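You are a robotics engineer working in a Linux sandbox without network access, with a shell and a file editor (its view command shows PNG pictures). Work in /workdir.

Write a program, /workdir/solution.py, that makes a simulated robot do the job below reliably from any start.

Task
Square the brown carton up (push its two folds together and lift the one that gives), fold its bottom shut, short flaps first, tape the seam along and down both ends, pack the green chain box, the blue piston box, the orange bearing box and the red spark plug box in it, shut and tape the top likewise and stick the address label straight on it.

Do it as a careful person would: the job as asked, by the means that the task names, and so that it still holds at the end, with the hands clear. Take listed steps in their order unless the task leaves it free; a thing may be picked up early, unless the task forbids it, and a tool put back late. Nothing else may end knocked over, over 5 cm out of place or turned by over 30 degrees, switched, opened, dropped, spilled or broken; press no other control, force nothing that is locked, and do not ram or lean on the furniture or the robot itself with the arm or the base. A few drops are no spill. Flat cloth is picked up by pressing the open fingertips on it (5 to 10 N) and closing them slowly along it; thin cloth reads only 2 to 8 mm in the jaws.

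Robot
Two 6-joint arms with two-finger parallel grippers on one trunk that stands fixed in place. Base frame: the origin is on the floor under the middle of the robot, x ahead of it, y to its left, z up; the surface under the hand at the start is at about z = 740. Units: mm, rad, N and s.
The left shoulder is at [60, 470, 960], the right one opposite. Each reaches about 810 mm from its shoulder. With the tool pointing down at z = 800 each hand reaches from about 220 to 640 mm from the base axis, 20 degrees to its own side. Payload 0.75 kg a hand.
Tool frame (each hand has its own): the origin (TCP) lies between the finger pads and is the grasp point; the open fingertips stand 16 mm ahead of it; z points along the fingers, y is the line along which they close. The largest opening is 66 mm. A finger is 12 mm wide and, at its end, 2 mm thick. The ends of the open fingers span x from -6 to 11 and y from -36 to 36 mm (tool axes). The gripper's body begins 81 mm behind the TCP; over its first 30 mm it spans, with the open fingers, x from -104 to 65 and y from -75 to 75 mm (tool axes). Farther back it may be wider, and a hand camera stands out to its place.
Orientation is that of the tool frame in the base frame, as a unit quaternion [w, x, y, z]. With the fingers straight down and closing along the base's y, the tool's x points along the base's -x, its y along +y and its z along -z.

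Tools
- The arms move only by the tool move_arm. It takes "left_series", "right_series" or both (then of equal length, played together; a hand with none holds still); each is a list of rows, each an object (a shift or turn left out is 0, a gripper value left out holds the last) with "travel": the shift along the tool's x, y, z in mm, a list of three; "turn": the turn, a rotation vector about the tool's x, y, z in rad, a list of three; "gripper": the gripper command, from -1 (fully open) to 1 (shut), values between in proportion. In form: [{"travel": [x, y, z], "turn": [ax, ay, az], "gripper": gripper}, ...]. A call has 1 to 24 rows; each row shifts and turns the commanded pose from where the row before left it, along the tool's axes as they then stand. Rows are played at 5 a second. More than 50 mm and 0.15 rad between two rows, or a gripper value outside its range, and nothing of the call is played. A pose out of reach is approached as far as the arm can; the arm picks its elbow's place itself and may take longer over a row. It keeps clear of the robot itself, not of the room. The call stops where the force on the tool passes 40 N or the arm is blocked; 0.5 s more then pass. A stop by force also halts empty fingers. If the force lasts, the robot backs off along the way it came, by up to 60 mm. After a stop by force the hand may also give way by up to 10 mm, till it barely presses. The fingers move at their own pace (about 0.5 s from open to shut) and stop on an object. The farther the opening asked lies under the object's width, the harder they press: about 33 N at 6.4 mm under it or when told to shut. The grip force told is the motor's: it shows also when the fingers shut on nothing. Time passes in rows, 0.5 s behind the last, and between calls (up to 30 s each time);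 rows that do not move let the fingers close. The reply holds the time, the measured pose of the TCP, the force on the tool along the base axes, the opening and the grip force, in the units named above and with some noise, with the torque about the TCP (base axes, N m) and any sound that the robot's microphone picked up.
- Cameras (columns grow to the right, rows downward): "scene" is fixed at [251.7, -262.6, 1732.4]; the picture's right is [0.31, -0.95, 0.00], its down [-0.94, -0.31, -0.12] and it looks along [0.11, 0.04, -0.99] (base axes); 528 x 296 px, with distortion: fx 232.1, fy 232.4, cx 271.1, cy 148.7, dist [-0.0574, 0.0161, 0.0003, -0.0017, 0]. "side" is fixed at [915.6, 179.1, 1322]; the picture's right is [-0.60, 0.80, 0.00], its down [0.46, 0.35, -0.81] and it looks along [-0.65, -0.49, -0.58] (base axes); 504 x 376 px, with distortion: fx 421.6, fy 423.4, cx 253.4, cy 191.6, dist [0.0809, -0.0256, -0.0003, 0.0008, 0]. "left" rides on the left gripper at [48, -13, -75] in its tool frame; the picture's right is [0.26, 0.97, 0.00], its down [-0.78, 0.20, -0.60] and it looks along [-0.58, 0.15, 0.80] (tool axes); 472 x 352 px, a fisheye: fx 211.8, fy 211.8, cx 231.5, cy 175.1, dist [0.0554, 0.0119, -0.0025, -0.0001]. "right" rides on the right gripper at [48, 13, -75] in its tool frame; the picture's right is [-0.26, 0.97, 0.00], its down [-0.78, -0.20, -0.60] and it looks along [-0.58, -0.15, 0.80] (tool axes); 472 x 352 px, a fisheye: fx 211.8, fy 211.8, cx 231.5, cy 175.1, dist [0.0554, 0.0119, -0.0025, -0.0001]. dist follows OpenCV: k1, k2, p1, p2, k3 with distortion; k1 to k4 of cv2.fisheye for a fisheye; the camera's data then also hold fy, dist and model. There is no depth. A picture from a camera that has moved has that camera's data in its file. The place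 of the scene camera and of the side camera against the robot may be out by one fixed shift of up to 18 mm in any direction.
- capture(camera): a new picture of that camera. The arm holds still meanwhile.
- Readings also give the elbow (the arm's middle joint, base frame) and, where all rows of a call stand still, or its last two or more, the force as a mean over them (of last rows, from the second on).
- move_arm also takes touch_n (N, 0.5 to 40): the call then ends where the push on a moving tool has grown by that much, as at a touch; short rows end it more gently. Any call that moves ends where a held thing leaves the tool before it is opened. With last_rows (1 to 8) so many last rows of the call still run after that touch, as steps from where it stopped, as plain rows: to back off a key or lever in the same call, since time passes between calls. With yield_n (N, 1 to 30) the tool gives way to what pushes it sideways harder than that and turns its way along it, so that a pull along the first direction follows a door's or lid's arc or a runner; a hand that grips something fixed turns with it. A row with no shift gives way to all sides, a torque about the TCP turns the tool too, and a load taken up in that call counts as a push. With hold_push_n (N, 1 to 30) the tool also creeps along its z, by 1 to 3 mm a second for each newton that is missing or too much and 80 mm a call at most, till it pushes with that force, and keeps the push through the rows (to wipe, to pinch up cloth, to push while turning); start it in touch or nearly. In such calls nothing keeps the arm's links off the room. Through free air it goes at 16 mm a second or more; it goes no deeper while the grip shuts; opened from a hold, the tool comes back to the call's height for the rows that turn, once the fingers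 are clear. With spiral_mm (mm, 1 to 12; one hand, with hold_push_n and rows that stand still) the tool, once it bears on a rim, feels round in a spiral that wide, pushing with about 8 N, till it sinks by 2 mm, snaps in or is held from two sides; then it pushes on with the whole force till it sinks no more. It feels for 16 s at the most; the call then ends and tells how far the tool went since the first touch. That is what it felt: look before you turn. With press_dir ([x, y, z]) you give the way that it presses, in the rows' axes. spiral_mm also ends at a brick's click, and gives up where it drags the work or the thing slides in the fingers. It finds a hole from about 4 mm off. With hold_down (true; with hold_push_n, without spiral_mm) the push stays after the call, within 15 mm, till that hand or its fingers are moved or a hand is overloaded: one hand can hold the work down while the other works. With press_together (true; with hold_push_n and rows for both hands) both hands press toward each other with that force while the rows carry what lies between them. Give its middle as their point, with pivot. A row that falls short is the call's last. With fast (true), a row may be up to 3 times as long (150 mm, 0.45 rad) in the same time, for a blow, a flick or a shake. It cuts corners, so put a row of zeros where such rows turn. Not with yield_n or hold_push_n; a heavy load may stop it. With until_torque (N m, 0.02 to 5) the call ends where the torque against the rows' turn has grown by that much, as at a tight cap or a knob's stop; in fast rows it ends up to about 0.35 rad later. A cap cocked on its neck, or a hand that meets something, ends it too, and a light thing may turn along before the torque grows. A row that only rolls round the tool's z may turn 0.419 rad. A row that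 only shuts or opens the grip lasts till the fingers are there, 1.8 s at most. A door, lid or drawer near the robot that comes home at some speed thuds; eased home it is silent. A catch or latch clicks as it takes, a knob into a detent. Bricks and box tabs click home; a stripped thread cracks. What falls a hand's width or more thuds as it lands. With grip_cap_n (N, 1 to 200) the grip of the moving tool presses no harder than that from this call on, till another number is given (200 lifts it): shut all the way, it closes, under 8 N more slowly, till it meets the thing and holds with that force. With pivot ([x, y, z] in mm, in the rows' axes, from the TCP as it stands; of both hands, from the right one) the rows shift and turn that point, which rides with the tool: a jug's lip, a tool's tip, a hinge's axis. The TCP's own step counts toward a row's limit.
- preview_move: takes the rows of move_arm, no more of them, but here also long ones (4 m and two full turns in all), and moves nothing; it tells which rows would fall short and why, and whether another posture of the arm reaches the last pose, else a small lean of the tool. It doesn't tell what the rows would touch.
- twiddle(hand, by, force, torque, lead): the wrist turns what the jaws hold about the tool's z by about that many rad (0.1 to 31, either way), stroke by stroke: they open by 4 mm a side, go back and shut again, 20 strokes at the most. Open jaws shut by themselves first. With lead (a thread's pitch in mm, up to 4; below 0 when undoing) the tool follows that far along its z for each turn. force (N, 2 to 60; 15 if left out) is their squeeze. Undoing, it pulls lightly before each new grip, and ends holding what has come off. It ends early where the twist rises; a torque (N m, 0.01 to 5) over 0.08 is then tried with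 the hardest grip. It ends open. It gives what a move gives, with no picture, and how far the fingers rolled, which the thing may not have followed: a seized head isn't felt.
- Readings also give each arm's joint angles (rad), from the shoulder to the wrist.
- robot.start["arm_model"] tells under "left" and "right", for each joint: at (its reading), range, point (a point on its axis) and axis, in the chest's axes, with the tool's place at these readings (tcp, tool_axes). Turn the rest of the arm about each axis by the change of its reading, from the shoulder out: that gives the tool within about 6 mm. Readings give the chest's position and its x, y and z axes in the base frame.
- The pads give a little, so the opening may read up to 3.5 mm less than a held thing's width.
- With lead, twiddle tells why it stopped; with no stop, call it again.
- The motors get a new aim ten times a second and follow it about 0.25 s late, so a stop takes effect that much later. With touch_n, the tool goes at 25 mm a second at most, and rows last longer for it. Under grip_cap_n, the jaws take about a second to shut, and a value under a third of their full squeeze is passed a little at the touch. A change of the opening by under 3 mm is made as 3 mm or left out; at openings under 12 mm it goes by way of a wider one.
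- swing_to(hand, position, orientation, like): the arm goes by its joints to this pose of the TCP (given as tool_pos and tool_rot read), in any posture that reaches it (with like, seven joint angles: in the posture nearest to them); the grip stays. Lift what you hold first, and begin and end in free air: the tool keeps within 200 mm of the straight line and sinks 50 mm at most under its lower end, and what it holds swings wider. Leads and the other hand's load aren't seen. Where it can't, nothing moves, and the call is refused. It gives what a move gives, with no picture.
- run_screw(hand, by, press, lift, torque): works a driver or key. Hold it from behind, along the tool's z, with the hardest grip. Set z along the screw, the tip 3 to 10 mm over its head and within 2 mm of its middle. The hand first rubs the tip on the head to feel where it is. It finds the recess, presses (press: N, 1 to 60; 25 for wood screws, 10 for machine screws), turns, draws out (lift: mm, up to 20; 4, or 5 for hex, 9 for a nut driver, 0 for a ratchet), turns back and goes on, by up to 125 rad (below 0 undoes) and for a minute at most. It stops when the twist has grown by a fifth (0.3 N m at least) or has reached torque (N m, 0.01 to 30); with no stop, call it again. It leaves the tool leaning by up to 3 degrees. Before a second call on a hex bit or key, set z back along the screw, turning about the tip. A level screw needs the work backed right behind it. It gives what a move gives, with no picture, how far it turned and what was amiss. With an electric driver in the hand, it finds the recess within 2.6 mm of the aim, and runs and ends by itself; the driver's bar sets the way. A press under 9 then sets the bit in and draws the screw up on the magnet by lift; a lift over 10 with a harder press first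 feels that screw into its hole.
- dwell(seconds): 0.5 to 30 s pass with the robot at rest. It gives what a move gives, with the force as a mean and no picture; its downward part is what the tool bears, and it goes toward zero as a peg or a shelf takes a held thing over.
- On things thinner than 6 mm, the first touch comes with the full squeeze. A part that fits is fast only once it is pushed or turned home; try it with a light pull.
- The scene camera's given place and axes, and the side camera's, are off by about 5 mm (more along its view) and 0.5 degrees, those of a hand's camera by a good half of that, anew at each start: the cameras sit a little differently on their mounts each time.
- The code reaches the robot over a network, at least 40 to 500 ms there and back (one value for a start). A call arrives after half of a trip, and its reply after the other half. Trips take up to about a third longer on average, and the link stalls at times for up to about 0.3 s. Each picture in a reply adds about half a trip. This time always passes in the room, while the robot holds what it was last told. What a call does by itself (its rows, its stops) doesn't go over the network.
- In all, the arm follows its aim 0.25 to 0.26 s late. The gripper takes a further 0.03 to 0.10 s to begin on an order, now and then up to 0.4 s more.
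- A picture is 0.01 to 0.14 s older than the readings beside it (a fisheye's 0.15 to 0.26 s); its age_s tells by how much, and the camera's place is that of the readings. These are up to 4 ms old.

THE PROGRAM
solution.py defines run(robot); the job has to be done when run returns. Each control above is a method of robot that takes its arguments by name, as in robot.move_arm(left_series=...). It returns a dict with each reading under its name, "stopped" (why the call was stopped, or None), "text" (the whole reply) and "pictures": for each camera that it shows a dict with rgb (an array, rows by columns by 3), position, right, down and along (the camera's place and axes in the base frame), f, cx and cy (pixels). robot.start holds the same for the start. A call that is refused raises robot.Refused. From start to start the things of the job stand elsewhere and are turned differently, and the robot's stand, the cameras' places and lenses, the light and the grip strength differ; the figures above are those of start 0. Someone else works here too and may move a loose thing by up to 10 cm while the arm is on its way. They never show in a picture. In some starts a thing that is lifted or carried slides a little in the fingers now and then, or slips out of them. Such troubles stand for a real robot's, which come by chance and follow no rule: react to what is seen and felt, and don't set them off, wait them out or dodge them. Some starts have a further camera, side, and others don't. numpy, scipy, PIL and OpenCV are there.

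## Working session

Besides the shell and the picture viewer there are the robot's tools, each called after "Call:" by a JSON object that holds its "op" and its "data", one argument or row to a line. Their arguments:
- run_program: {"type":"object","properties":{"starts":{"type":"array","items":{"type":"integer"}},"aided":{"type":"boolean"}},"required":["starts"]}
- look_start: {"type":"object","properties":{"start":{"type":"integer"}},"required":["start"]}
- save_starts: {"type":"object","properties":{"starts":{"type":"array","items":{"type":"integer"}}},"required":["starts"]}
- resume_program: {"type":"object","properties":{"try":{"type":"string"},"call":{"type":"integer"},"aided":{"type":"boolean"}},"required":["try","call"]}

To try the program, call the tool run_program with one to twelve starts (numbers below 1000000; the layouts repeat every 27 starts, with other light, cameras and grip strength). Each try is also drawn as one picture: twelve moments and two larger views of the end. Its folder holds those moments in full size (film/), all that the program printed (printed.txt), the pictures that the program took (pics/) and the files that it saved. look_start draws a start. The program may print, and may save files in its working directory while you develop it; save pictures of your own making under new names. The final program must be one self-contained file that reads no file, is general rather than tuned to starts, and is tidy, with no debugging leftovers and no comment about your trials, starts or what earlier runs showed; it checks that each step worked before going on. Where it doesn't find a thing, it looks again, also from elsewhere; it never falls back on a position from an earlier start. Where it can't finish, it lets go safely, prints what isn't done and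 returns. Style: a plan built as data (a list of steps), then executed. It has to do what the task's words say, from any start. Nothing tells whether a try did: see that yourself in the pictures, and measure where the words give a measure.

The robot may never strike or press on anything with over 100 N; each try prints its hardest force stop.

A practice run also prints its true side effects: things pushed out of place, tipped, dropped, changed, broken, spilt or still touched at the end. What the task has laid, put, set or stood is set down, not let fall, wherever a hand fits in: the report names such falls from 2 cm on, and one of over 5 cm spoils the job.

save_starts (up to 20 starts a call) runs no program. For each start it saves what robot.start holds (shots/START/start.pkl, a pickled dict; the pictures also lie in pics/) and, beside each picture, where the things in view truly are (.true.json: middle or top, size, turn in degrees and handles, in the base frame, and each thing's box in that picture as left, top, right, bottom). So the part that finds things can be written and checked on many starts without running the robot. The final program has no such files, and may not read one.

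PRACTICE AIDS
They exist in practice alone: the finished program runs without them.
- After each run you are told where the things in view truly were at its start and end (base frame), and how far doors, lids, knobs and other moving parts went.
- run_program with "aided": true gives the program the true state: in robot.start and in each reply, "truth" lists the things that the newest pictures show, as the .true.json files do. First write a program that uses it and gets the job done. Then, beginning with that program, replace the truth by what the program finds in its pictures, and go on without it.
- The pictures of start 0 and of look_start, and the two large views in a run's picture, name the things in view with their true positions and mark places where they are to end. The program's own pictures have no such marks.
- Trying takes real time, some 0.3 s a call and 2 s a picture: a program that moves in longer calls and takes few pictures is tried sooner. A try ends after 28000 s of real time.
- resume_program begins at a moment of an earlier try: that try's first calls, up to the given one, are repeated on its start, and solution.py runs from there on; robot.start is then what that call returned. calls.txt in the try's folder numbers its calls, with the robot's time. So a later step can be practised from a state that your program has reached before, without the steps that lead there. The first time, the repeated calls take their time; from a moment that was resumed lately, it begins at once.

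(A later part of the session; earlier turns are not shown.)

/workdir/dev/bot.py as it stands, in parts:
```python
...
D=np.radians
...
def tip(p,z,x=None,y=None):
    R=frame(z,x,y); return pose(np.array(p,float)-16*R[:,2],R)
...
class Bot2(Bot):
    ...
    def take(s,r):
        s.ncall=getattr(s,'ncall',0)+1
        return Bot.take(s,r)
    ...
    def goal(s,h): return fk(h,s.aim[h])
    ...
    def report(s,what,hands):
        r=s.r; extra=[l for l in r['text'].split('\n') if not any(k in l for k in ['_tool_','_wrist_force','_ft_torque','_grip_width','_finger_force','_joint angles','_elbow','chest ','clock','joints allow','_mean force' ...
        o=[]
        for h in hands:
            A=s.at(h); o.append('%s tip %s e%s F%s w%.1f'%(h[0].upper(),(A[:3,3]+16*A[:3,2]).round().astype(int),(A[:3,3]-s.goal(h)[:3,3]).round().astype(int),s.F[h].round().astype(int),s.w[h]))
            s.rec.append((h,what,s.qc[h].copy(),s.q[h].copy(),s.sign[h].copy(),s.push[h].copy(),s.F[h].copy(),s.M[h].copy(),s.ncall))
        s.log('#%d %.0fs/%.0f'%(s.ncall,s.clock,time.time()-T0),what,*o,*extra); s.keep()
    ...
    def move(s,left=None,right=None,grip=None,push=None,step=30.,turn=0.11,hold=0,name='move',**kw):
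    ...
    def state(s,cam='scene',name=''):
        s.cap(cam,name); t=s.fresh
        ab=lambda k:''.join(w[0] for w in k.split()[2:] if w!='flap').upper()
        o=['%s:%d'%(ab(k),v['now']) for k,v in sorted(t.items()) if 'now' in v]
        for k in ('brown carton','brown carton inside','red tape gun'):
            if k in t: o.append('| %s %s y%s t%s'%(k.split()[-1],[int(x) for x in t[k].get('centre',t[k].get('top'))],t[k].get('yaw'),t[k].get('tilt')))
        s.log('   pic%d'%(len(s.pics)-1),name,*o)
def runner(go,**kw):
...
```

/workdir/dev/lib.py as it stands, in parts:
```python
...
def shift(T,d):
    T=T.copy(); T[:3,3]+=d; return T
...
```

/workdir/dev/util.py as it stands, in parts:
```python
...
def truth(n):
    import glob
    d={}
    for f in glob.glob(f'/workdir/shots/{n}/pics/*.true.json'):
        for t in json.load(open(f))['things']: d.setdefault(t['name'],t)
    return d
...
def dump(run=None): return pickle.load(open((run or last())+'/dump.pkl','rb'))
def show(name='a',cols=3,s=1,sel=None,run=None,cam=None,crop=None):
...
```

Call:
{"op": "resume_program", "data": {
  "try": "007_start19",
  "call": 14,
  "aided": true
}}

```text
start 19: the program ran to its end; ended at 41 s after 10 calls; force stops 0; side effects: carton right is still touched; carton left is still touched; picture: runs/008_start19/film.png
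truly, at the start (base frame, mm): brown carton middle [405.0, -80.0, 742.0], turned -90.0 degrees; green chain box middle [299.0, 87.0, 751.0], turned -84.0 degrees; brown carton inside top [360.0, -80.0, 813.0], turned -90.0 degrees; blue piston box middle [319.0, 219.0, 761.0], turned 156.0 degrees; orange bearing box middle [482.0, 279.0, 750.0], turned -90.0 degrees; red spark plug box middle [361.0, 304.0, 752.0], turned 171.0 degrees; address label middle [550.0, 220.0, 815.0], turned -90.0 degrees; brown carton left bottom flap middle [323.0, -50.0, 748.0], turned to 0.0 degrees (shut 90.0, open 0.0); brown carton front bottom flap middle [319.0, -80.0, 742.0], turned to 0.0 degrees (shut 90.0, open 0.0); brown carton left wall middle [405.0, -50.0, 748.0], turned to 2.0 degrees (shut 90.0, open 0.0); brown carton back bottom flap middle [319.0, -220.0, 751.0], turned to 0.0 degrees (shut 90.0, open 0.0); brown carton left top flap middle [487.0, -50.0, 748.0], turned to 0.0 degrees (shut 90.0, open 0.0); brown carton back wall middle [405.0, -220.0, 751.0], turned to 178.0 degrees (shut 90.0, open 0.0); brown carton front top flap middle [491.0, -80.0, 742.0], turned to 0.0 degrees (shut 90.0, open 0.0); brown carton back top flap middle [491.0, -220.0, 751.0], turned to 0.0 degrees (shut 90.0, open 0.0); label feeder middle [576.0, 220.0, 777.0], turned -90.0 degrees
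truly, at the end (base frame, mm): brown carton middle [418.0, -59.0, 777.0], turned -88.0 degrees; green chain box middle [299.0, 87.0, 751.0], turned -84.0 degrees; brown carton inside top [373.0, -35.0, 844.0], turned -88.0 degrees; blue piston box middle [319.0, 219.0, 761.0], turned 156.0 degrees; orange bearing box middle [482.0, 279.0, 750.0], turned -90.0 degrees; red spark plug box middle [361.0, 304.0, 752.0], turned 171.0 degrees; address label middle [550.0, 220.0, 815.0], turned -90.0 degrees; brown carton left wall middle [417.0, -29.0, 772.0], turned to 2.0 degrees (shut 90.0, open 0.0); brown carton right wall middle [424.0, -217.0, 840.0], turned to 2.0 degrees (shut 90.0, open 0.0); brown carton left top flap middle [500.0, -26.0, 772.0], turned to 0.0 degrees (shut 90.0, open 0.0); brown carton back wall middle [423.0, -187.0, 835.0], turned to 178.0 degrees (shut 90.0, open 0.0); brown carton left bottom flap middle [335.0, -32.0, 772.0], turned to 0.0 degrees (shut 90.0, open 0.0); brown carton right bottom flap middle [342.0, -220.0, 840.0], turned to -0.0 degrees (shut 90.0, open 0.0); brown carton front top flap middle [505.0, -56.0, 777.0], turned to -0.0 degrees (shut 90.0, open 0.0); brown carton front bottom flap middle [332.0, -62.0, 777.0], turned to -0.0 degrees (shut 90.0, open 0.0); brown carton back top flap middle [509.0, -183.0, 835.0], turned to 0.0 degrees (shut 90.0, open 0.0)
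truly, parts that move: brown carton left bottom flap turns from 90 (shut) to 0 (open) degrees: 0 at the start, 0 to 0 on the way, 0 at the end; brown carton front bottom flap turns from 90 (shut) to 0 (open) degrees: 0 at the start, 0 to 0 on the way, -0 at the end; brown carton left wall turns from 90 (shut) to 0 (open) degrees: 2 at the start, 2 to 2 on the way, 2 at the end; brown carton back bottom flap turns from 90 (shut) to 0 (open) degrees: 0 at the start, 0 to 0 on the way, 0 at the end; brown carton left top flap turns from 90 (shut) to 0 (open) degrees: 0 at the start, 0 to 0 on the way, 0 at the end; brown carton back wall turns from 90 (shut) to 0 (open) degrees: 178 at the start, 178 to 178 on the way, 178 at the end; brown carton front top flap turns from 90 (shut) to 0 (open) degrees: 0 at the start, 0 to 0 on the way, -0 at the end; brown carton back top flap turns from 90 (shut) to 0 (open) degrees: 0 at the start, 0 to 0 on the way, 0 at the end
```

```bash
cd /workdir/dev; ./l; python3 -c "
from util import *
show(s=1,sel=[3,5,6,7,8,9])"
```

```text
/workdir/runs/008_start19
#15 26s/40 move R tip [ 410 -315  742] e[ 5 -8  0] F[-8 -8  4] w66.0
#16 28s/44 move R tip [ 410 -315  742] e[  5 -12   0] F[-10 -12  12] w66.0
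   pic0  BB:0 BT:0 BW:178 FB:0 FT:0 LB:0 LT:0 LW:2 | carton [406, -73, 742] y-90.0 t0 | inside [361, -73, 814] y-90.0 tNone | gun [439, -456, 769] y10.0 t0
#18 30s/50 move R tip [ 412 -315  751] e[  6 -14  -1] F[ 2 -8 -7] w66.0
   pic1  BB:0 BT:0 BW:178 FB:0 FT:0 LB:0 LT:0 LW:2 | carton [406, -73, 744] y-90.0 t1 | inside [361, -71, 816] y-90.0 tNone | gun [439, -456, 769] y10.0 t0
#20 33s/56 move R tip [ 410 -313  774] e[  5 -15   0] F[-2 -9 -6] w66.0
   pic2  BB:0 BT:0 BW:178 FB:0 FT:0 LB:0 LT:0 LW:2 | carton [406, -73, 751] y-90.0 t5 | inside [361, -66, 823] y-90.0 tNone | gun [439, -456, 769] y10.0 t0
#22 37s/65 move R tip [ 419 -305  828] e[ 13 -34   0] F[ -2 -21  -3] w66.0
   pic3  BB:0 BT:0 BW:178 FB:0 FT:0 LB:0 LT:0 LW:2 | carton [408, -70, 767] y-89.0 t15 | inside [363, -53, 836] y-89.0 tNone | gun [439, -456, 769] y10.0 t0
#24 41s/74 move R tip [ 433 -288  864] e[ 27 -65  -1] F[3 1 2] w66.0 stopped in row 11 (right hand): the arm was blocked (hand on something outside); the commanded pose is now the measured one
Traceback (most recent call last):
  File "/workdir/dev/bot.py", line 99, in run
    try: go(b)
         ~~^^^
  File "solution.py", line 11, in go
    b.move(right=R(90+140*np.cos(D(th)),140*np.sin(D(th))-2),step=6,hold=1); b.state()
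    ~~~~~~^^^^^^^^^^^^^^^^^^^^^^^^^^^^^^^^^^^^^^^^^^^^^^^^^^^^^^^^^^^^^^^^^
  File "/workdir/dev/bot.py", line 85, in move
    if r['stopped']: raise RuntimeError('stopped')
                     ^^^^^^^^^^^^^^^^^^^^^^^^^^^^^
RuntimeError: stopped

21:27:16Traceback (most recent call last):
  File "<string>", line 3, in <module>
    show(s=1,sel=[3,5,6,7,8,9])
    ~~~~^^^^^^^^^^^^^^^^^^^^^^^
  File "/workdir/dev/util.py", line 27, in show
    im=P[i]['pic']['rgb'].copy()
       ~^^^
IndexError: list index out of range
```

View /workdir/v/a.png

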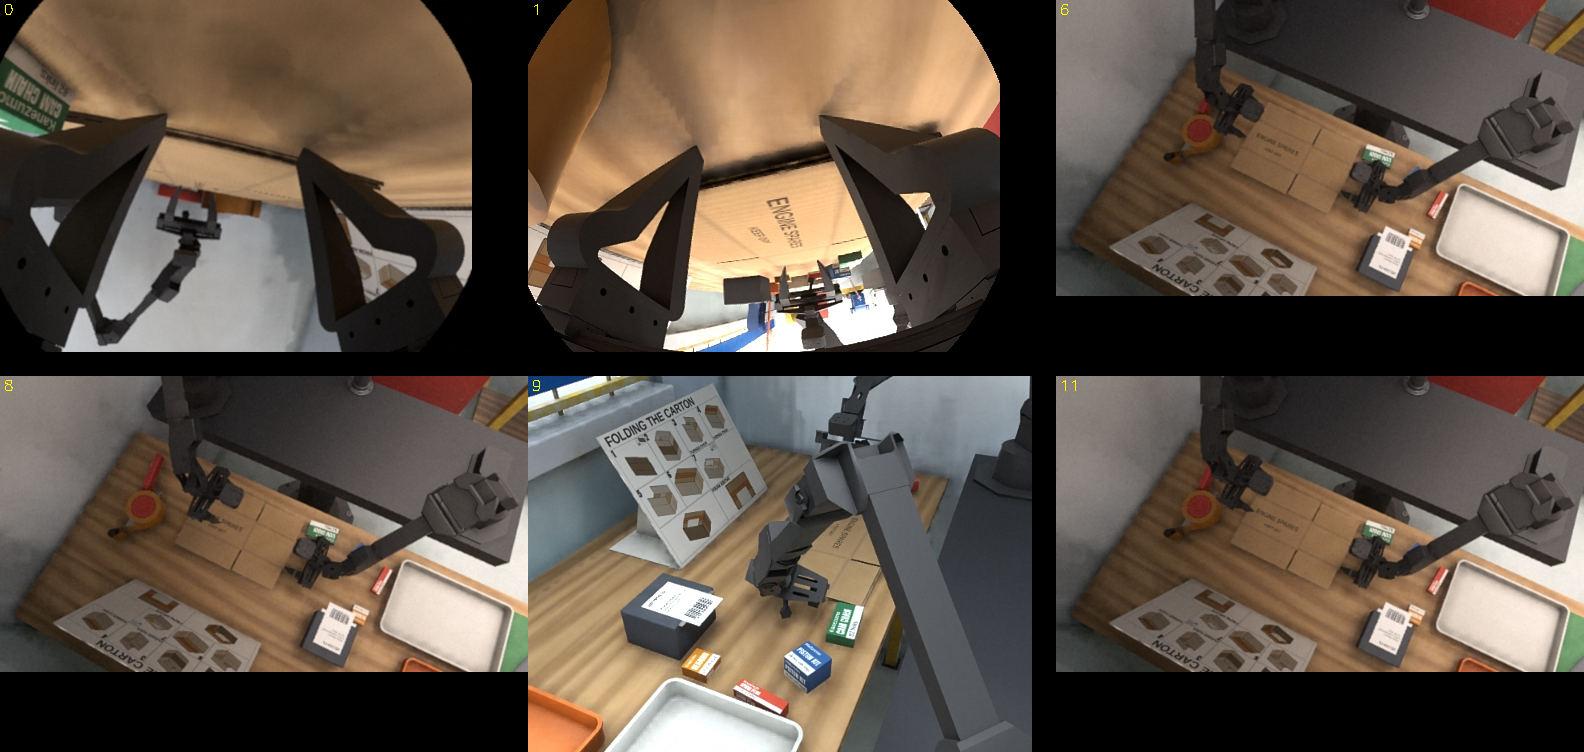

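```bash
cd /workdir/dev; cat > ../solution.py <<'EOF'
import sys; sys.path.insert(0,'/workdir/dev')
from bot import *
def go(b):
    u=-Y
    def O():
        o=np.array(b.truth['brown carton']['centre']); o[2]=740; return o
    o=O()
    L=lambda a,h,t=D(38):tip(o+u*a+Z*h,u*np.sin(t)-Z*np.cos(t),x=-X)
    R=lambda a,h,t:tip(o+u*a+Z*h,-u*np.sin(t)-Z*np.cos(t),x=u)
    b.move(left=shift(b.goal('left'),Z*50),grip={'left':1})
    b.move(left=L(-112,50)); b.move(left=L(-112,12)); b.move(left=L(-104,1),step=4,hold=1)
    for t,h in ((20,8),(0,4),(10,7)):
        t=D(t)
        b.move(right=R(256,h,t)); b.move(right=R(240,h,t),step=6)
        b.move(right=R(215,h,t),left=L(-96,1),step=4,hold=1); b.state()
        b.move(right=R(205,h+12,t),step=3,hold=1); b.state()
        if b.truth['brown carton back wall']['now']<175: break
        b.move(right=R(256,h,t),left=L(-104,1),step=10)
    b.cap('left'); b.cap('right')
run=runner(go,start=19,resume=('007_start19',3))
EOF
```

```text
(no output)
```

Call:
{"op": "resume_program", "data": {
  "try": "007_start19",
  "call": 3,
  "aided": true
}}

```text
start 19: the program ran to its end; ended at 53 s after 27 calls; force stops 0; side effects: carton is still touched; picture: runs/009_start19/film.png
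truly, at the start (base frame, mm): brown carton middle [405.0, -80.0, 742.0], turned -90.0 degrees; green chain box middle [299.0, 87.0, 751.0], turned -84.0 degrees; brown carton inside top [360.0, -80.0, 813.0], turned -90.0 degrees; blue piston box middle [319.0, 219.0, 761.0], turned 156.0 degrees; orange bearing box middle [482.0, 279.0, 750.0], turned -90.0 degrees; red spark plug box middle [361.0, 304.0, 752.0], turned 171.0 degrees; address label middle [550.0, 220.0, 815.0], turned -90.0 degrees; brown carton left bottom flap middle [323.0, -50.0, 748.0], turned to 0.0 degrees (shut 90.0, open 0.0); brown carton front bottom flap middle [319.0, -80.0, 742.0], turned to 0.0 degrees (shut 90.0, open 0.0); brown carton left wall middle [405.0, -50.0, 748.0], turned to 2.0 degrees (shut 90.0, open 0.0); brown carton back bottom flap middle [319.0, -220.0, 751.0], turned to 0.0 degrees (shut 90.0, open 0.0); brown carton left top flap middle [487.0, -50.0, 748.0], turned to 0.0 degrees (shut 90.0, open 0.0); brown carton back wall middle [405.0, -220.0, 751.0], turned to 178.0 degrees (shut 90.0, open 0.0); brown carton front top flap middle [491.0, -80.0, 742.0], turned to 0.0 degrees (shut 90.0, open 0.0); brown carton back top flap middle [491.0, -220.0, 751.0], turned to 0.0 degrees (shut 90.0, open 0.0); label feeder middle [576.0, 220.0, 777.0], turned -90.0 degrees
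truly, at the end (base frame, mm): brown carton middle [407.0, -72.0, 742.0], turned -92.0 degrees; green chain box middle [299.0, 87.0, 751.0], turned -84.0 degrees; brown carton inside top [362.0, -71.0, 814.0], turned -92.0 degrees; blue piston box middle [319.0, 219.0, 761.0], turned 156.0 degrees; orange bearing box middle [482.0, 279.0, 750.0], turned -90.0 degrees; red spark plug box middle [361.0, 304.0, 752.0], turned 171.0 degrees; address label middle [550.0, 220.0, 815.0], turned -90.0 degrees; brown carton left wall middle [408.0, -42.0, 749.0], turned to 2.0 degrees (shut 90.0, open 0.0); brown carton right wall middle [399.0, -242.0, 744.0], turned to 2.0 degrees (shut 90.0, open 0.0); brown carton left bottom flap middle [326.0, -39.0, 749.0], turned to 0.0 degrees (shut 90.0, open 0.0); brown carton left top flap middle [490.0, -46.0, 749.0], turned to 0.0 degrees (shut 90.0, open 0.0); red tape gun middle [439.0, -456.0, 769.0], turned 10.0 degrees; brown carton back wall middle [400.0, -212.0, 750.0], turned to 178.0 degrees (shut 90.0, open 0.0); brown carton front bottom flap middle [320.0, -69.0, 742.0], turned to 0.2 degrees (shut 90.0, open 0.0); brown carton front top flap middle [493.0, -76.0, 742.0], turned to 0.3 degrees (shut 90.0, open 0.0); brown carton back top flap middle [487.0, -216.0, 750.0], turned to 0.0 degrees (shut 90.0, open 0.0)
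truly, parts that move: brown carton left bottom flap turns from 90 (shut) to 0 (open) degrees: 0 at the start, 0 to 0 on the way, 0 at the end; brown carton front bottom flap turns from 90 (shut) to 0 (open) degrees: 0 at the start, 0 to 0.2 on the way, 0.2 at the end; brown carton left wall turns from 90 (shut) to 0 (open) degrees: 2 at the start, 2 to 2 on the way, 2 at the end; brown carton back bottom flap turns from 90 (shut) to 0 (open) degrees: 0 at the start, 0 to 0 on the way, 0 at the end; brown carton left top flap turns from 90 (shut) to 0 (open) degrees: 0 at the start, 0 to 0 on the way, 0 at the end; brown carton back wall turns from 90 (shut) to 0 (open) degrees: 178 at the start, 178 to 178 on the way, 178 at the end; brown carton front top flap turns from 90 (shut) to 0 (open) degrees: 0 at the start, 0 to 0.3 on the way, 0.3 at the end; brown carton back top flap turns from 90 (shut) to 0 (open) degrees: 0 at the start, 0 to 0 on the way, 0 at the end
```

```bash
cd /workdir/dev; ./l
```

```text
/workdir/runs/009_start19
#4 10s/11 move L tip [405  35 809] e[ 0  0 -1] F[ 8 -6 -7] w0.0
#5 14s/16 move L tip [404  31 790] e[-1 -1  0] F[-9  8  3] w0.0
#6 15s/18 move L tip [404  30 752] e[-1 -2  0] F[-7  7  5] w0.0
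#7 17s/20 move L tip [406  22 743] e[ 1 -2  2] F[-6  6  5] w0.0
#8 18s/22 move R tip [ 401 -339  745] e[-4 -3 -3] F[2 1 4] w66.0
#9 20s/24 move R tip [ 407 -321  748] e[ 2 -1  0] F[-7 -4  3] w66.0
#10 22s/30 move L tip [415  27 740] e[10 11 -1] F[-10  17   9] w0.0 R tip [ 414 -316  747] e[  8 -21  -1] F[ -9 -15   7] w66.0
   pic0  BB:0 BT:0 BW:178 FB:0 FT:0 LB:0 LT:0 LW:2 | carton [411, -74, 742] y-92.0 t0 | inside [366, -72, 814] y-92.0 tNone | gun [439, -456, 769] y10.0 t0
#12 26s/35 move R tip [ 414 -313  757] e[  9 -28  -3] F[ -2 -16  -7] w66.0
   pic1  BB:0 BT:0 BW:178 FB:0 FT:0 LB:0 LT:0 LW:2 | carton [414, -71, 745] y-93.0 t1 | inside [369, -68, 817] y-93.0 tNone | gun [439, -456, 769] y10.0 t0
#14 28s/41 move L tip [410  28 741] e[5 4 0] F[10 -8 -6] w0.0 R tip [ 403 -336  746] e[-2  0 -2] F[2 1 4] w66.0
#15 30s/44 move R tip [ 407 -334  743] e[ 2  2 -1] F[-7 -2  2] w66.0
#16 32s/47 move R tip [ 406 -319  743] e[ 1  1 -1] F[-8 -4  3] w66.0
#17 34s/53 move L tip [413  26 741] e[ 8 10  0] F[-13  19  10] w0.0 R tip [ 411 -317  744] e[  7 -22   0] F[-10 -17   9] w65.7
   pic2  BB:0 BT:0 BW:178 FB:0 FT:0 LB:0 LT:0 LW:2 | carton [409, -73, 742] y-92.0 t0 | inside [365, -72, 814] y-92.0 tNone | gun [439, -456, 769] y10.0 t0
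#19 37s/59 move R tip [ 411 -317  752] e[  6 -31  -4] F[  0 -16  -6] w65.7
   pic3  BB:0 BT:0 BW:178 FB:0 FT:0 LB:0 LT:0 LW:2 | carton [411, -72, 745] y-93.0 t1 | inside [367, -69, 817] y-93.0 tNone | gun [439, -456, 769] y10.0 t0
#21 40s/64 move L tip [412  27 741] e[6 3 0] F[10 -7 -5] w0.0 R tip [ 405 -337  744] e[ 0 -1  0] F[ 8  4 -6] w66.0
#22 42s/67 move R tip [ 405 -337  746] e[ 0 -1 -1] F[ 8  3 -4] w66.0
#23 43s/70 move R tip [ 406 -320  746] e[ 1  0 -1] F[-8 -3  3] w66.0
#24 46s/76 move L tip [415  26 740] e[ 9 10 -1] F[-12  18  11] w0.0 R tip [ 411 -317  745] e[  7 -21  -2] F[-11 -15   6] w65.7
   pic4  BB:0 BT:0 BW:178 FB:0 FT:0 LB:0 LT:0 LW:2 | carton [412, -74, 742] y-92.0 t0 | inside [367, -73, 814] y-92.0 tNone | gun [439, -456, 769] y10.0 t0
#26 49s/83 move R tip [ 412 -315  755] e[  7 -30  -4] F[ -2 -16  -8] w65.7
   pic5  BB:0 BT:0 BW:178 FB:0 FT:0 LB:0 LT:0 LW:2 | carton [415, -72, 745] y-92.0 t1 | inside [370, -69, 817] y-92.0 tNone | gun [439, -456, 769] y10.0 t0
#28 52s/89 move L tip [410  27 741] e[5 3 0] F[10 -8 -6] w0.0 R tip [ 404 -337  747] e[-1 -1  0] F[ 6  2 -4] w66.0
21:31:41
```

```bash
cd /workdir/dev; cat > give.py <<'EOF'
from util import *; from bot import *
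np.set_printoptions(suppress=True,precision=1,linewidth=200)
A=[];B=[]
for r in sys.argv[1:]:
    for h,what,qc,q,sg,push,F,M,n in dump(glob.glob('/workdir/runs/%s*'%r)[0])['rec']:
        if np.linalg.norm(F)>17:
            dq=(qc-q-sag(h,q))*1000; t=-jac(h,q)[:3].T@F/1000; A.append(t);B.append(dq); print(h[0],n,F,dq,t)
A=np.array(A);B=np.array(B); print((A*B).sum(0)/(A*A).sum(0))
EOF
python3 give.py 007 008 009 | tail -32
```

```text
l 6 [-8.1  9.6 12.8] [ -2.4  21.2  -5.6   4.7  -3.9 -13.9] [-0.2  4.3 -1.   0.2 -1.7  0. ]
r 6 [-11.9  -5.2  20.2] [  3.7  22.7  -5.4   9.1 -10.9 -10.4] [ 0.3  4.7 -2.1  0.3 -2.4 -0. ]
l 7 [-12.1  15.3  20.6] [  0.6  29.1  -5.4   9.9 -13.4 -21.9] [ 0.1  7.2 -1.3  0.3 -2.6 -0. ]
r 7 [-17.4  -7.3  28.6] [  5.7  33.5 -12.1  12.6 -21.7 -14.4] [ 0.3  6.6 -3.2  0.4 -3.5  0. ]
l 10 [-8.3 13.6 12.1] [ 22.4  22.   -8.4  -7.8 -10.1   9.6] [ 1.1  3.5 -2.1  0.5 -1.5  0. ]
r 16 [ -9.5 -11.8  11.6] [38.  11.9 -7.3  8.8 -7.8 15.7] [ 2.7  2.  -3.1  1.1 -1.3 -0. ]
r 22 [ -2.4 -21.   -3. ] [ 83.2  -3.1 -12.1  46.3  -1.2  18.6] [ 7.1 -2.  -3.7  3.  -0.2 -0. ]
l 10 [-10.2  17.4   8.8] [ 29.3  15.1 -15.1  12.7  -2.8   2.8] [ 1.6  0.8 -4.6  1.  -1.9 -0. ]
r 10 [ -9.3 -15.    6.9] [ 57.4  11.8 -13.4  18.3   6.1   8.7] [ 3.9  0.2 -4.1  1.5 -1.   0. ]
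r 12 [ -1.7 -15.7  -7.2] [ 72.9 -12.9 -18.1  22.6  11.3  13. ] [ 5.3 -3.7 -3.7  2.   0.6  0. ]
l 17 [-13.   18.8  10.4] [ 27.3  18.1 -22.1   1.7  -0.9  11.8] [ 0.8  1.1 -5.3  1.1 -2.5  0. ]
r 17 [-10.3 -16.9   9.3] [ 56.7  14.2 -15.5  17.7  -5.9   5.2] [ 4.3  0.3 -5.3  1.5 -3.2 -0. ]
r 19 [  0.  -16.5  -5.9] [ 74.5 -15.4 -23.4  24.8  -5.7   9.9] [ 5.7 -3.5 -3.9  2.1 -1.2 -0. ]
l 24 [-11.5  18.1  10.9] [ 29.3  13.1 -15.1   0.7  -2.9   9.8] [ 1.3  1.7 -4.5  1.  -2.2  0. ]
r 24 [-11.1 -14.8   6.5] [ 58.5   7.1 -10.1  17.1  -5.7  12.4] [ 3.5 -0.5 -5.4  1.5 -2.4  0. ]
r 26 [ -2.5 -15.8  -7.9] [ 75.3 -18.8 -15.   27.1  -8.   15.2] [ 5.1 -4.4 -4.7  2.  -0.8  0. ]
[ 1.4e+01  4.7e+00  3.4e+00  1.2e+01  3.5e+00 -7.6e+15]
```

```bash
cd /workdir/dev; sed -i 's/^GIVE=.*/GIVE=np.array([13.0,4.0,3.7,12.0,4.5,12.0])\/1000/' bot.py; cat > ../solution.py <<'EOF'
import sys; sys.path.insert(0,'/workdir/dev')
from bot import *
def go(b):
    z=[dict(travel=[0,0,0])]
    for f in (15,22,30,30):
        b.take(b.robot.move_arm(left_series=z*8,right_series=z*8,hold_push_n=f,press_together=True)); b.report('press%d'%f,SIDE); b.state()
    up=(b.T['right'][:3,:3].T@Z*3).tolist()
    for k in range(3):
        b.take(b.robot.move_arm(left_series=z*8,right_series=[dict(travel=up)]*8,hold_push_n=30,press_together=True)); b.report('lift',SIDE); b.state()
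    b.cap('left'); b.cap('right')
run=runner(go,start=19,resume=('009_start19',9))
EOF
```

```text
(no output)
```

Call:
{"op": "resume_program", "data": {
  "try": "009_start19",
  "call": 9,
  "aided": true
}}

```text
start 19: the program ran to its end; ended at 42 s after 16 calls; force stops 2, the hardest at 40 N; side effects: carton right is still touched; carton back is still touched; picture: runs/010_start19/film.png
truly, at the start (base frame, mm): brown carton middle [405.0, -80.0, 742.0], turned -90.0 degrees; green chain box middle [299.0, 87.0, 751.0], turned -84.0 degrees; brown carton inside top [360.0, -80.0, 813.0], turned -90.0 degrees; blue piston box middle [319.0, 219.0, 761.0], turned 156.0 degrees; orange bearing box middle [482.0, 279.0, 750.0], turned -90.0 degrees; red spark plug box middle [361.0, 304.0, 752.0], turned 171.0 degrees; address label middle [550.0, 220.0, 815.0], turned -90.0 degrees; brown carton left bottom flap middle [323.0, -50.0, 748.0], turned to 0.0 degrees (shut 90.0, open 0.0); brown carton front bottom flap middle [319.0, -80.0, 742.0], turned to 0.0 degrees (shut 90.0, open 0.0); brown carton left wall middle [405.0, -50.0, 748.0], turned to 2.0 degrees (shut 90.0, open 0.0); brown carton back bottom flap middle [319.0, -220.0, 751.0], turned to 0.0 degrees (shut 90.0, open 0.0); brown carton left top flap middle [487.0, -50.0, 748.0], turned to 0.0 degrees (shut 90.0, open 0.0); brown carton back wall middle [405.0, -220.0, 751.0], turned to 178.0 degrees (shut 90.0, open 0.0); brown carton front top flap middle [491.0, -80.0, 742.0], turned to 0.0 degrees (shut 90.0, open 0.0); brown carton back top flap middle [491.0, -220.0, 751.0], turned to 0.0 degrees (shut 90.0, open 0.0); label feeder middle [576.0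, 220.0, 777.0], turned -90.0 degrees
truly, at the end (base frame, mm): brown carton middle [513.0, -85.0, 744.0], turned -109.0 degrees; green chain box middle [299.0, 87.0, 751.0], turned -84.0 degrees; brown carton inside top [471.0, -69.0, 816.0], turned -109.0 degrees; blue piston box middle [319.0, 219.0, 761.0], turned 156.0 degrees; orange bearing box middle [482.0, 279.0, 750.0], turned -90.0 degrees; red spark plug box middle [361.0, 304.0, 752.0], turned 171.0 degrees; address label middle [550.0, 220.0, 815.0], turned -90.0 degrees; brown carton right wall middle [459.0, -246.0, 753.0], turned to 4.9 degrees (shut 90.0, open 0.0); brown carton left wall middle [523.0, -56.0, 753.0], turned to 4.9 degrees (shut 90.0, open 0.0); brown carton right top flap middle [537.0, -272.0, 753.0], turned to 0.0 degrees (shut 90.0, open 0.0); brown carton back wall middle [469.0, -217.0, 763.0], turned to 175.1 degrees (shut 90.0, open 0.0); brown carton left bottom flap middle [445.0, -29.0, 753.0], turned to 0.0 degrees (shut 90.0, open 0.0); brown carton left top flap middle [601.0, -82.0, 753.0], turned to 0.0 degrees (shut 90.0, open 0.0); brown carton right bottom flap middle [381.0, -219.0, 753.0], turned to 0.0 degrees (shut 90.0, open 0.0); red tape gun middle [439.0, -456.0, 769.0], turned 10.0 degrees; brown carton back top flap middle [550.0, -244.0, 763.0], turned to 0.0 degrees (shut 90.0, open 0.0)
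truly, parts that move: brown carton left bottom flap turns from 90 (shut) to 0 (open) degrees: 0 at the start, 0 to 0 on the way, 0 at the end; brown carton front bottom flap turns from 90 (shut) to 0 (open) degrees: 0 at the start, 0 to 0.4 on the way, 0.4 at the end; brown carton left wall turns from 90 (shut) to 0 (open) degrees: 2 at the start, 2 to 5.2 on the way, 4.9 at the end; brown carton back bottom flap turns from 90 (shut) to 0 (open) degrees: 0 at the start, 0 to 0 on the way, 0 at the end; brown carton left top flap turns from 90 (shut) to 0 (open) degrees: 0 at the start, 0 to 0 on the way, 0 at the end; brown carton back wall turns from 90 (shut) to 0 (open) degrees: 178 at the start, 174.8 to 178 on the way, 175.1 at the end; brown carton front top flap turns from 90 (shut) to 0 (open) degrees: 0 at the start, 0 to 0.1 on the way, 0.1 at the end; brown carton back top flap turns from 90 (shut) to 0 (open) degrees: 0 at the start, 0 to 0 on the way, 0 at the end
```

```bash
cd /workdir/dev; ./l
```

```text
/workdir/runs/010_start19
#10 22s/24 press15 R tip [ 413 -323  745] e[ 7 -3 -3] F[ -9 -14   7] w66.0 L tip [421  18 741] e[16 -6  0] F[-11  19  10] w0.0
   pic0  BB:0 BT:0 BW:178 FB:0 FT:0 LB:0 LT:0 LW:2 | carton [415, -81, 742] y-93.0 t0 | inside [370, -79, 814] y-93.0 tNone | gun [439, -456, 769] y10.0 t0
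#12 26s/29 press22 R tip [ 417 -324  745] e[12 -3 -2] F[-11 -23  12] w66.0 L tip [431  18 741] e[26 -6  0] F[-15  30  16] w0.0
   pic1  BB:0 BT:0 BW:178 FB:0 FT:0 LB:0 LT:0 LW:2 | carton [421, -82, 742] y-95.0 t0 | inside [377, -78, 814] y-95.0 tNone | gun [439, -456, 769] y10.0 t0
#14 28s/33 press30 R tip [ 421 -325  744] e[16 -5 -4] F[-11 -26  10] w66.0 L tip [440  17 741] e[34 -7  0] F[-15  32  16] w0.0 stopped in row 3 (left hand): the force on the tool passed its limit at 40 N (the readings ar
   pic2  BB:0 BT:0 BW:178 FB:0 FT:0 LB:0 LT:0 LW:2 | carton [429, -83, 742] y-96.0 t0 | inside [385, -78, 814] y-96.0 tNone | gun [439, -456, 769] y10.0 t0
#16 31s/39 press30 R tip [ 432 -326  743] e[26 -6 -5] F[ -9 -16   7] w65.7 L tip [476  15 740] e[ 70 -10   0] F[-10  19   8] w0.0
   pic3  BB:0 BT:0 BW:178 FB:0 FT:0 LB:0 LT:0 LW:2 | carton [458, -85, 742] y-100.0 t0 | inside [414, -78, 814] y-100.0 tNone | gun [439, -456, 769] y10.0 t0
#18 34s/43 lift R tip [ 434 -326  744] e[28 -5 -3] F[2 0 1] w66.0 L tip [489  13 742] e[ 83 -11   1] F[ 5 -5 -2] w0.0 stopped in row 6 (left hand): the force on the tool passed its limit at 40 N (the readings are from af
   pic4  BB:0 BT:0 BW:178 FB:0 FT:0 LB:0 LT:0 LW:2 | carton [468, -86, 742] y-102.0 t0 | inside [424, -77, 814] y-102.0 tNone | gun [439, -456, 769] y10.0 t0
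#20 37s/49 lift R tip [ 444 -321  753] e[38  0  5] F[ -7 -20  -3] w66.0 L tip [525  14 741] e[117 -11   0] F[-14  28   7] w0.0
   pic5  BB:0 BT:0 BW:178 FB:0 FT:0 LB:0 LT:0 LW:2 | carton [496, -85, 745] y-107.0 t1 | inside [454, -71, 816] y-107.0 tNone | gun [439, -456, 769] y10.0 t0
#22 40s/54 lift R tip [ 453 -317  761] e[47  4 13] F[5 0 1] w66.0 L tip [546  15 741] e[139 -10   0] F[ 8 -7 -2] w0.0 stopped in row 6 (left hand): the arm was blocked; the commanded pose is now the measured one
   pic6  BB:0 BT:0 BW:174 FB:0 FT:0 LB:0 LT:0 LW:5 | carton [513, -85, 744] y-109.0 t1 | inside [472, -69, 815] y-109.0 tNone | gun [439, -456, 769] y10.0 t0
21:34:10
```

```bash
cd /workdir/dev; cat > ../solution.py <<'EOF'
import sys; sys.path.insert(0,'/workdir/dev')
from bot import *
def go(b):
    u=-Y; o=np.array([405,-80,740.])
    # leading corner (tool x=-4) placed at a,h
    def corner(a,h,t,s):
        T=tip(o+u*a+Z*h,s*u*np.sin(t)-Z*np.cos(t),x=-s*u); return shift(T,4*T[:3,0])
    L=lambda a,h,t=D(18):corner(a,h,t,1)
    R=lambda a,h,t=D(20):corner(a,h,t,-1)
    b.move(left=L(-108,20),right=R(250,20))
    b.move(left=L(-108,4),right=R(250,9),step=4,hold=1)
    b.move(left=L(-100,4),right=R(240,9),step=4,hold=1); b.cap('left'); b.cap('right')
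    for f in (14,20,26):
        b.move(push={'left':u*f/2,'right':-u*f/2}); b.move(push={'left':u*f,'right':-u*f},hold=2)
        b.move(right=R(240,21),step=3,hold=1); b.state()
        if b.truth['brown carton back wall']['now']<175: break
        b.move(right=R(240,9),step=3,hold=1)
    b.move(right=R(237,40),step=3,hold=1); b.state()
    b.move(push={'left':u*4,'right':-u*4},hold=2); b.state()
run=runner(go,start=19,resume=('007_start19',3))
EOF
```

```text
(no output)
```

Call:
{"op": "resume_program", "data": {
  "try": "007_start19",
  "call": 3,
  "aided": true
}}

```text
start 19: the program ran to its end; ended at 34 s after 18 calls; force stops 0; side effects: carton is still touched; carton right is still touched; carton back is still touched; carton left is still touched; picture: runs/011_start19/film.png
truly, at the start (base frame, mm): brown carton middle [405.0, -80.0, 742.0], turned -90.0 degrees; green chain box middle [299.0, 87.0, 751.0], turned -84.0 degrees; brown carton inside top [360.0, -80.0, 813.0], turned -90.0 degrees; blue piston box middle [319.0, 219.0, 761.0], turned 156.0 degrees; orange bearing box middle [482.0, 279.0, 750.0], turned -90.0 degrees; red spark plug box middle [361.0, 304.0, 752.0], turned 171.0 degrees; address label middle [550.0, 220.0, 815.0], turned -90.0 degrees; brown carton left bottom flap middle [323.0, -50.0, 748.0], turned to 0.0 degrees (shut 90.0, open 0.0); brown carton front bottom flap middle [319.0, -80.0, 742.0], turned to 0.0 degrees (shut 90.0, open 0.0); brown carton left wall middle [405.0, -50.0, 748.0], turned to 2.0 degrees (shut 90.0, open 0.0); brown carton back bottom flap middle [319.0, -220.0, 751.0], turned to 0.0 degrees (shut 90.0, open 0.0); brown carton left top flap middle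 [487.0, -50.0, 748.0], turned to 0.0 degrees (shut 90.0, open 0.0); brown carton back wall middle [405.0, -220.0, 751.0], turned to 178.0 degrees (shut 90.0, open 0.0); brown carton front top flap middle [491.0, -80.0, 742.0], turned to 0.0 degrees (shut 90.0, open 0.0); brown carton back top flap middle [491.0, -220.0, 751.0], turned to 0.0 degrees (shut 90.0, open 0.0); label feeder middle [576.0, 220.0, 777.0], turned -90.0 degrees
truly, at the end (base frame, mm): brown carton middle [403.0, -80.0, 745.0], turned -90.0 degrees; green chain box middle [299.0, 87.0, 751.0], turned -84.0 degrees; brown carton inside top [358.0, -78.0, 817.0], turned -90.0 degrees; blue piston box middle [319.0, 219.0, 761.0], turned 156.0 degrees; orange bearing box middle [482.0, 279.0, 750.0], turned -90.0 degrees; red spark plug box middle [361.0, 304.0, 752.0], turned 171.0 degrees; address label middle [550.0, 220.0, 815.0], turned -90.0 degrees; brown carton left wall middle [403.0, -47.0, 763.0], turned to 12.3 degrees (shut 90.0, open 0.0); brown carton right wall middle [402.0, -248.0, 765.0], turned to 12.3 degrees (shut 90.0, open 0.0); brown carton back wall middle [402.0, -216.0, 783.0], turned to 167.7 degrees (shut 90.0, open 0.0); brown carton left bottom flap middle [320.0, -47.0, 762.0], turned to 0.0 degrees (shut 90.0, open 0.0); brown carton left top flap middle [485.0, -47.0, 764.0], turned to 0.0 degrees (shut 90.0, open 0.0); brown carton right top flap middle [485.0, -248.0, 766.0], turned to -0.0 degrees (shut 90.0, open 0.0); brown carton right bottom flap middle [320.0, -248.0, 765.0], turned to 0.0 degrees (shut 90.0, open 0.0); brown carton front bottom flap middle [316.0, -80.0, 745.0], turned to 0.3 degrees (shut 90.0, open 0.0); brown carton back top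 flap middle [489.0, -216.0, 784.0], turned to 0.0 degrees (shut 90.0, open 0.0)
truly, parts that move: brown carton left bottom flap turns from 90 (shut) to 0 (open) degrees: 0 at the start, 0 to 0 on the way, 0 at the end; brown carton front bottom flap turns from 90 (shut) to 0 (open) degrees: 0 at the start, 0 to 0.3 on the way, 0.3 at the end; brown carton left wall turns from 90 (shut) to 0 (open) degrees: 2 at the start, 2 to 16.3 on the way, 12.3 at the end; brown carton back bottom flap turns from 90 (shut) to 0 (open) degrees: 0 at the start, 0 to 0 on the way, 0 at the end; brown carton left top flap turns from 90 (shut) to 0 (open) degrees: 0 at the start, 0 to 0 on the way, 0 at the end; brown carton back wall turns from 90 (shut) to 0 (open) degrees: 178 at the start, 163.7 to 178 on the way, 167.7 at the end; brown carton front top flap turns from 90 (shut) to 0 (open) degrees: 0 at the start, 0 to 0 on the way, 0 at the end; brown carton back top flap turns from 90 (shut) to 0 (open) degrees: 0 at the start, 0 to 0 on the way, 0 at the end
```

```bash
cd /workdir/dev; ./l
```

```text
/workdir/runs/011_start19
#4 10s/7 move L tip [404  30 759] e[-1 -2  1] F[-8 10  2] w66.0 R tip [ 402 -336  755] e[-3 -2 -3] F[-3 -2  2] w66.0
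#5 12s/8 move L tip [406  29 745] e[ 0 -3  2] F[-6  7  4] w66.0 R tip [ 401 -335  746] e[-4 -1 -2] F[-5 -1  5] w66.0
#6 14s/10 move L tip [406  23 744] e[1 0 1] F[-9 11  4] w66.0 R tip [ 407 -322  747] e[2 1 0] F[-7 -2  4] w66.0
#9 17s/15 move L tip [404  22 744] e[-1 -2  1] F[-6 14  4] w66.0 R tip [ 407 -322  747] e[2 2 0] F[-6 -8  4] w66.0
#10 18s/17 move L tip [404  22 744] e[-1 -1  1] F[-6 21  2] w66.0 R tip [ 406 -321  747] e[1 3 0] F[ -6 -15   3] w66.0
#11 20s/19 move R tip [ 408 -321  760] e[3 3 1] F[  3 -12  -7] w66.0
   pic2  BW:178 FB:0 LB:0 LT:0 LW:2 RB:0 RT:0 RW:2 | carton [404, -79, 746] y-90.0 t2 | inside [360, -77, 817] y-90.0 tNone | gun [439, -456, 769] y10.0 t0
#13 23s/23 move R tip [ 407 -320  747] e[ 2  3 -1] F[ -7 -13   5] w66.0
#14 24s/24 move L tip [404  23 743] e[-1 -1  0] F[-4 15  4] w66.0 R tip [ 407 -320  747] e[ 2  3 -1] F[ -8 -11   5] w66.0
#15 26s/26 move L tip [403  22 743] e[-2 -2  0] F[ 4 14  2] w66.0 R tip [ 407 -320  747] e[ 2  3 -1] F[ -5 -19   5] w66.0
#16 28s/28 move R tip [ 409 -320  762] e[3 4 2] F[  5 -17  -7] w66.0
   pic3  BW:172 FB:0 LB:0 LT:0 LW:7 RB:0 RT:0 RW:7 | carton [404, -79, 742] y-90.0 t0 | inside [359, -79, 814] y-90.0 tNone | gun [439, -456, 769] y10.0 t0
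#18 31s/33 move R tip [ 407 -317  781] e[2 4 3] F[ -2 -18  -4] w66.0
   pic4  BT:0 BW:163 FB:0 LB:0 LT:0 LW:16 RB:0 RT:0 RW:16 | carton [402, -80, 742] y-90.0 t0 | inside [358, -80, 813] y-90.0 tNone
#20 33s/36 move L tip [402  21 743] e[-3 -3  0] F[ 8 -5  2] w66.0 R tip [ 408 -318  783] e[3 3 4] F[ 6 -2 -5] w66.0
   pic5  BT:0 BW:167 FB:0 LB:0 LT:0 LW:12 RB:0 RT:0 RW:12 | carton [403, -80, 745] y-90.0 t2 | inside [358, -78, 816] y-90.0 tNone
21:36:34
```

```bash
cd /workdir; ls; ls dev runs; cat solution.py
```

```text
dev
pics
runs
shots
solution.py
start0
v
dev:
__pycache__
bot.py
cal.pkl
cal.py
give.py
ident.py
ident2.py
l
lib.py
truecam.pkl
truecam.py
util.py
vis.py

runs:
003_start0
004_start0
005_start19
006_start19
006_start5
007_start19
008_start19
009_start19
010_start19
011_start19
import sys; sys.path.insert(0,'/workdir/dev')
from bot import *
def go(b):
    u=-Y; o=np.array([405,-80,740.])
    # leading corner (tool x=-4) placed at a,h
    def corner(a,h,t,s):
        T=tip(o+u*a+Z*h,s*u*np.sin(t)-Z*np.cos(t),x=-s*u); return shift(T,4*T[:3,0])
    L=lambda a,h,t=D(18):corner(a,h,t,1)
    R=lambda a,h,t=D(20):corner(a,h,t,-1)
    b.move(left=L(-108,20),right=R(250,20))
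    b.move(left=L(-108,4),right=R(250,9),step=4,hold=1)
    b.move(left=L(-100,4),right=R(240,9),step=4,hold=1); b.cap('left'); b.cap('right')
    for f in (14,20,26):
        b.move(push={'left':u*f/2,'right':-u*f/2}); b.move(push={'left':u*f,'right':-u*f},hold=2)
        b.move(right=R(240,21),step=3,hold=1); b.state()
        if b.truth['brown carton back wall']['now']<175: break
        b.move(right=R(240,9),step=3,hold=1)
    b.move(right=R(237,40),step=3,hold=1); b.state()
    b.move(push={'left':u*4,'right':-u*4},hold=2); b.state()
run=runner(go,start=19,resume=('007_start19',3))
```

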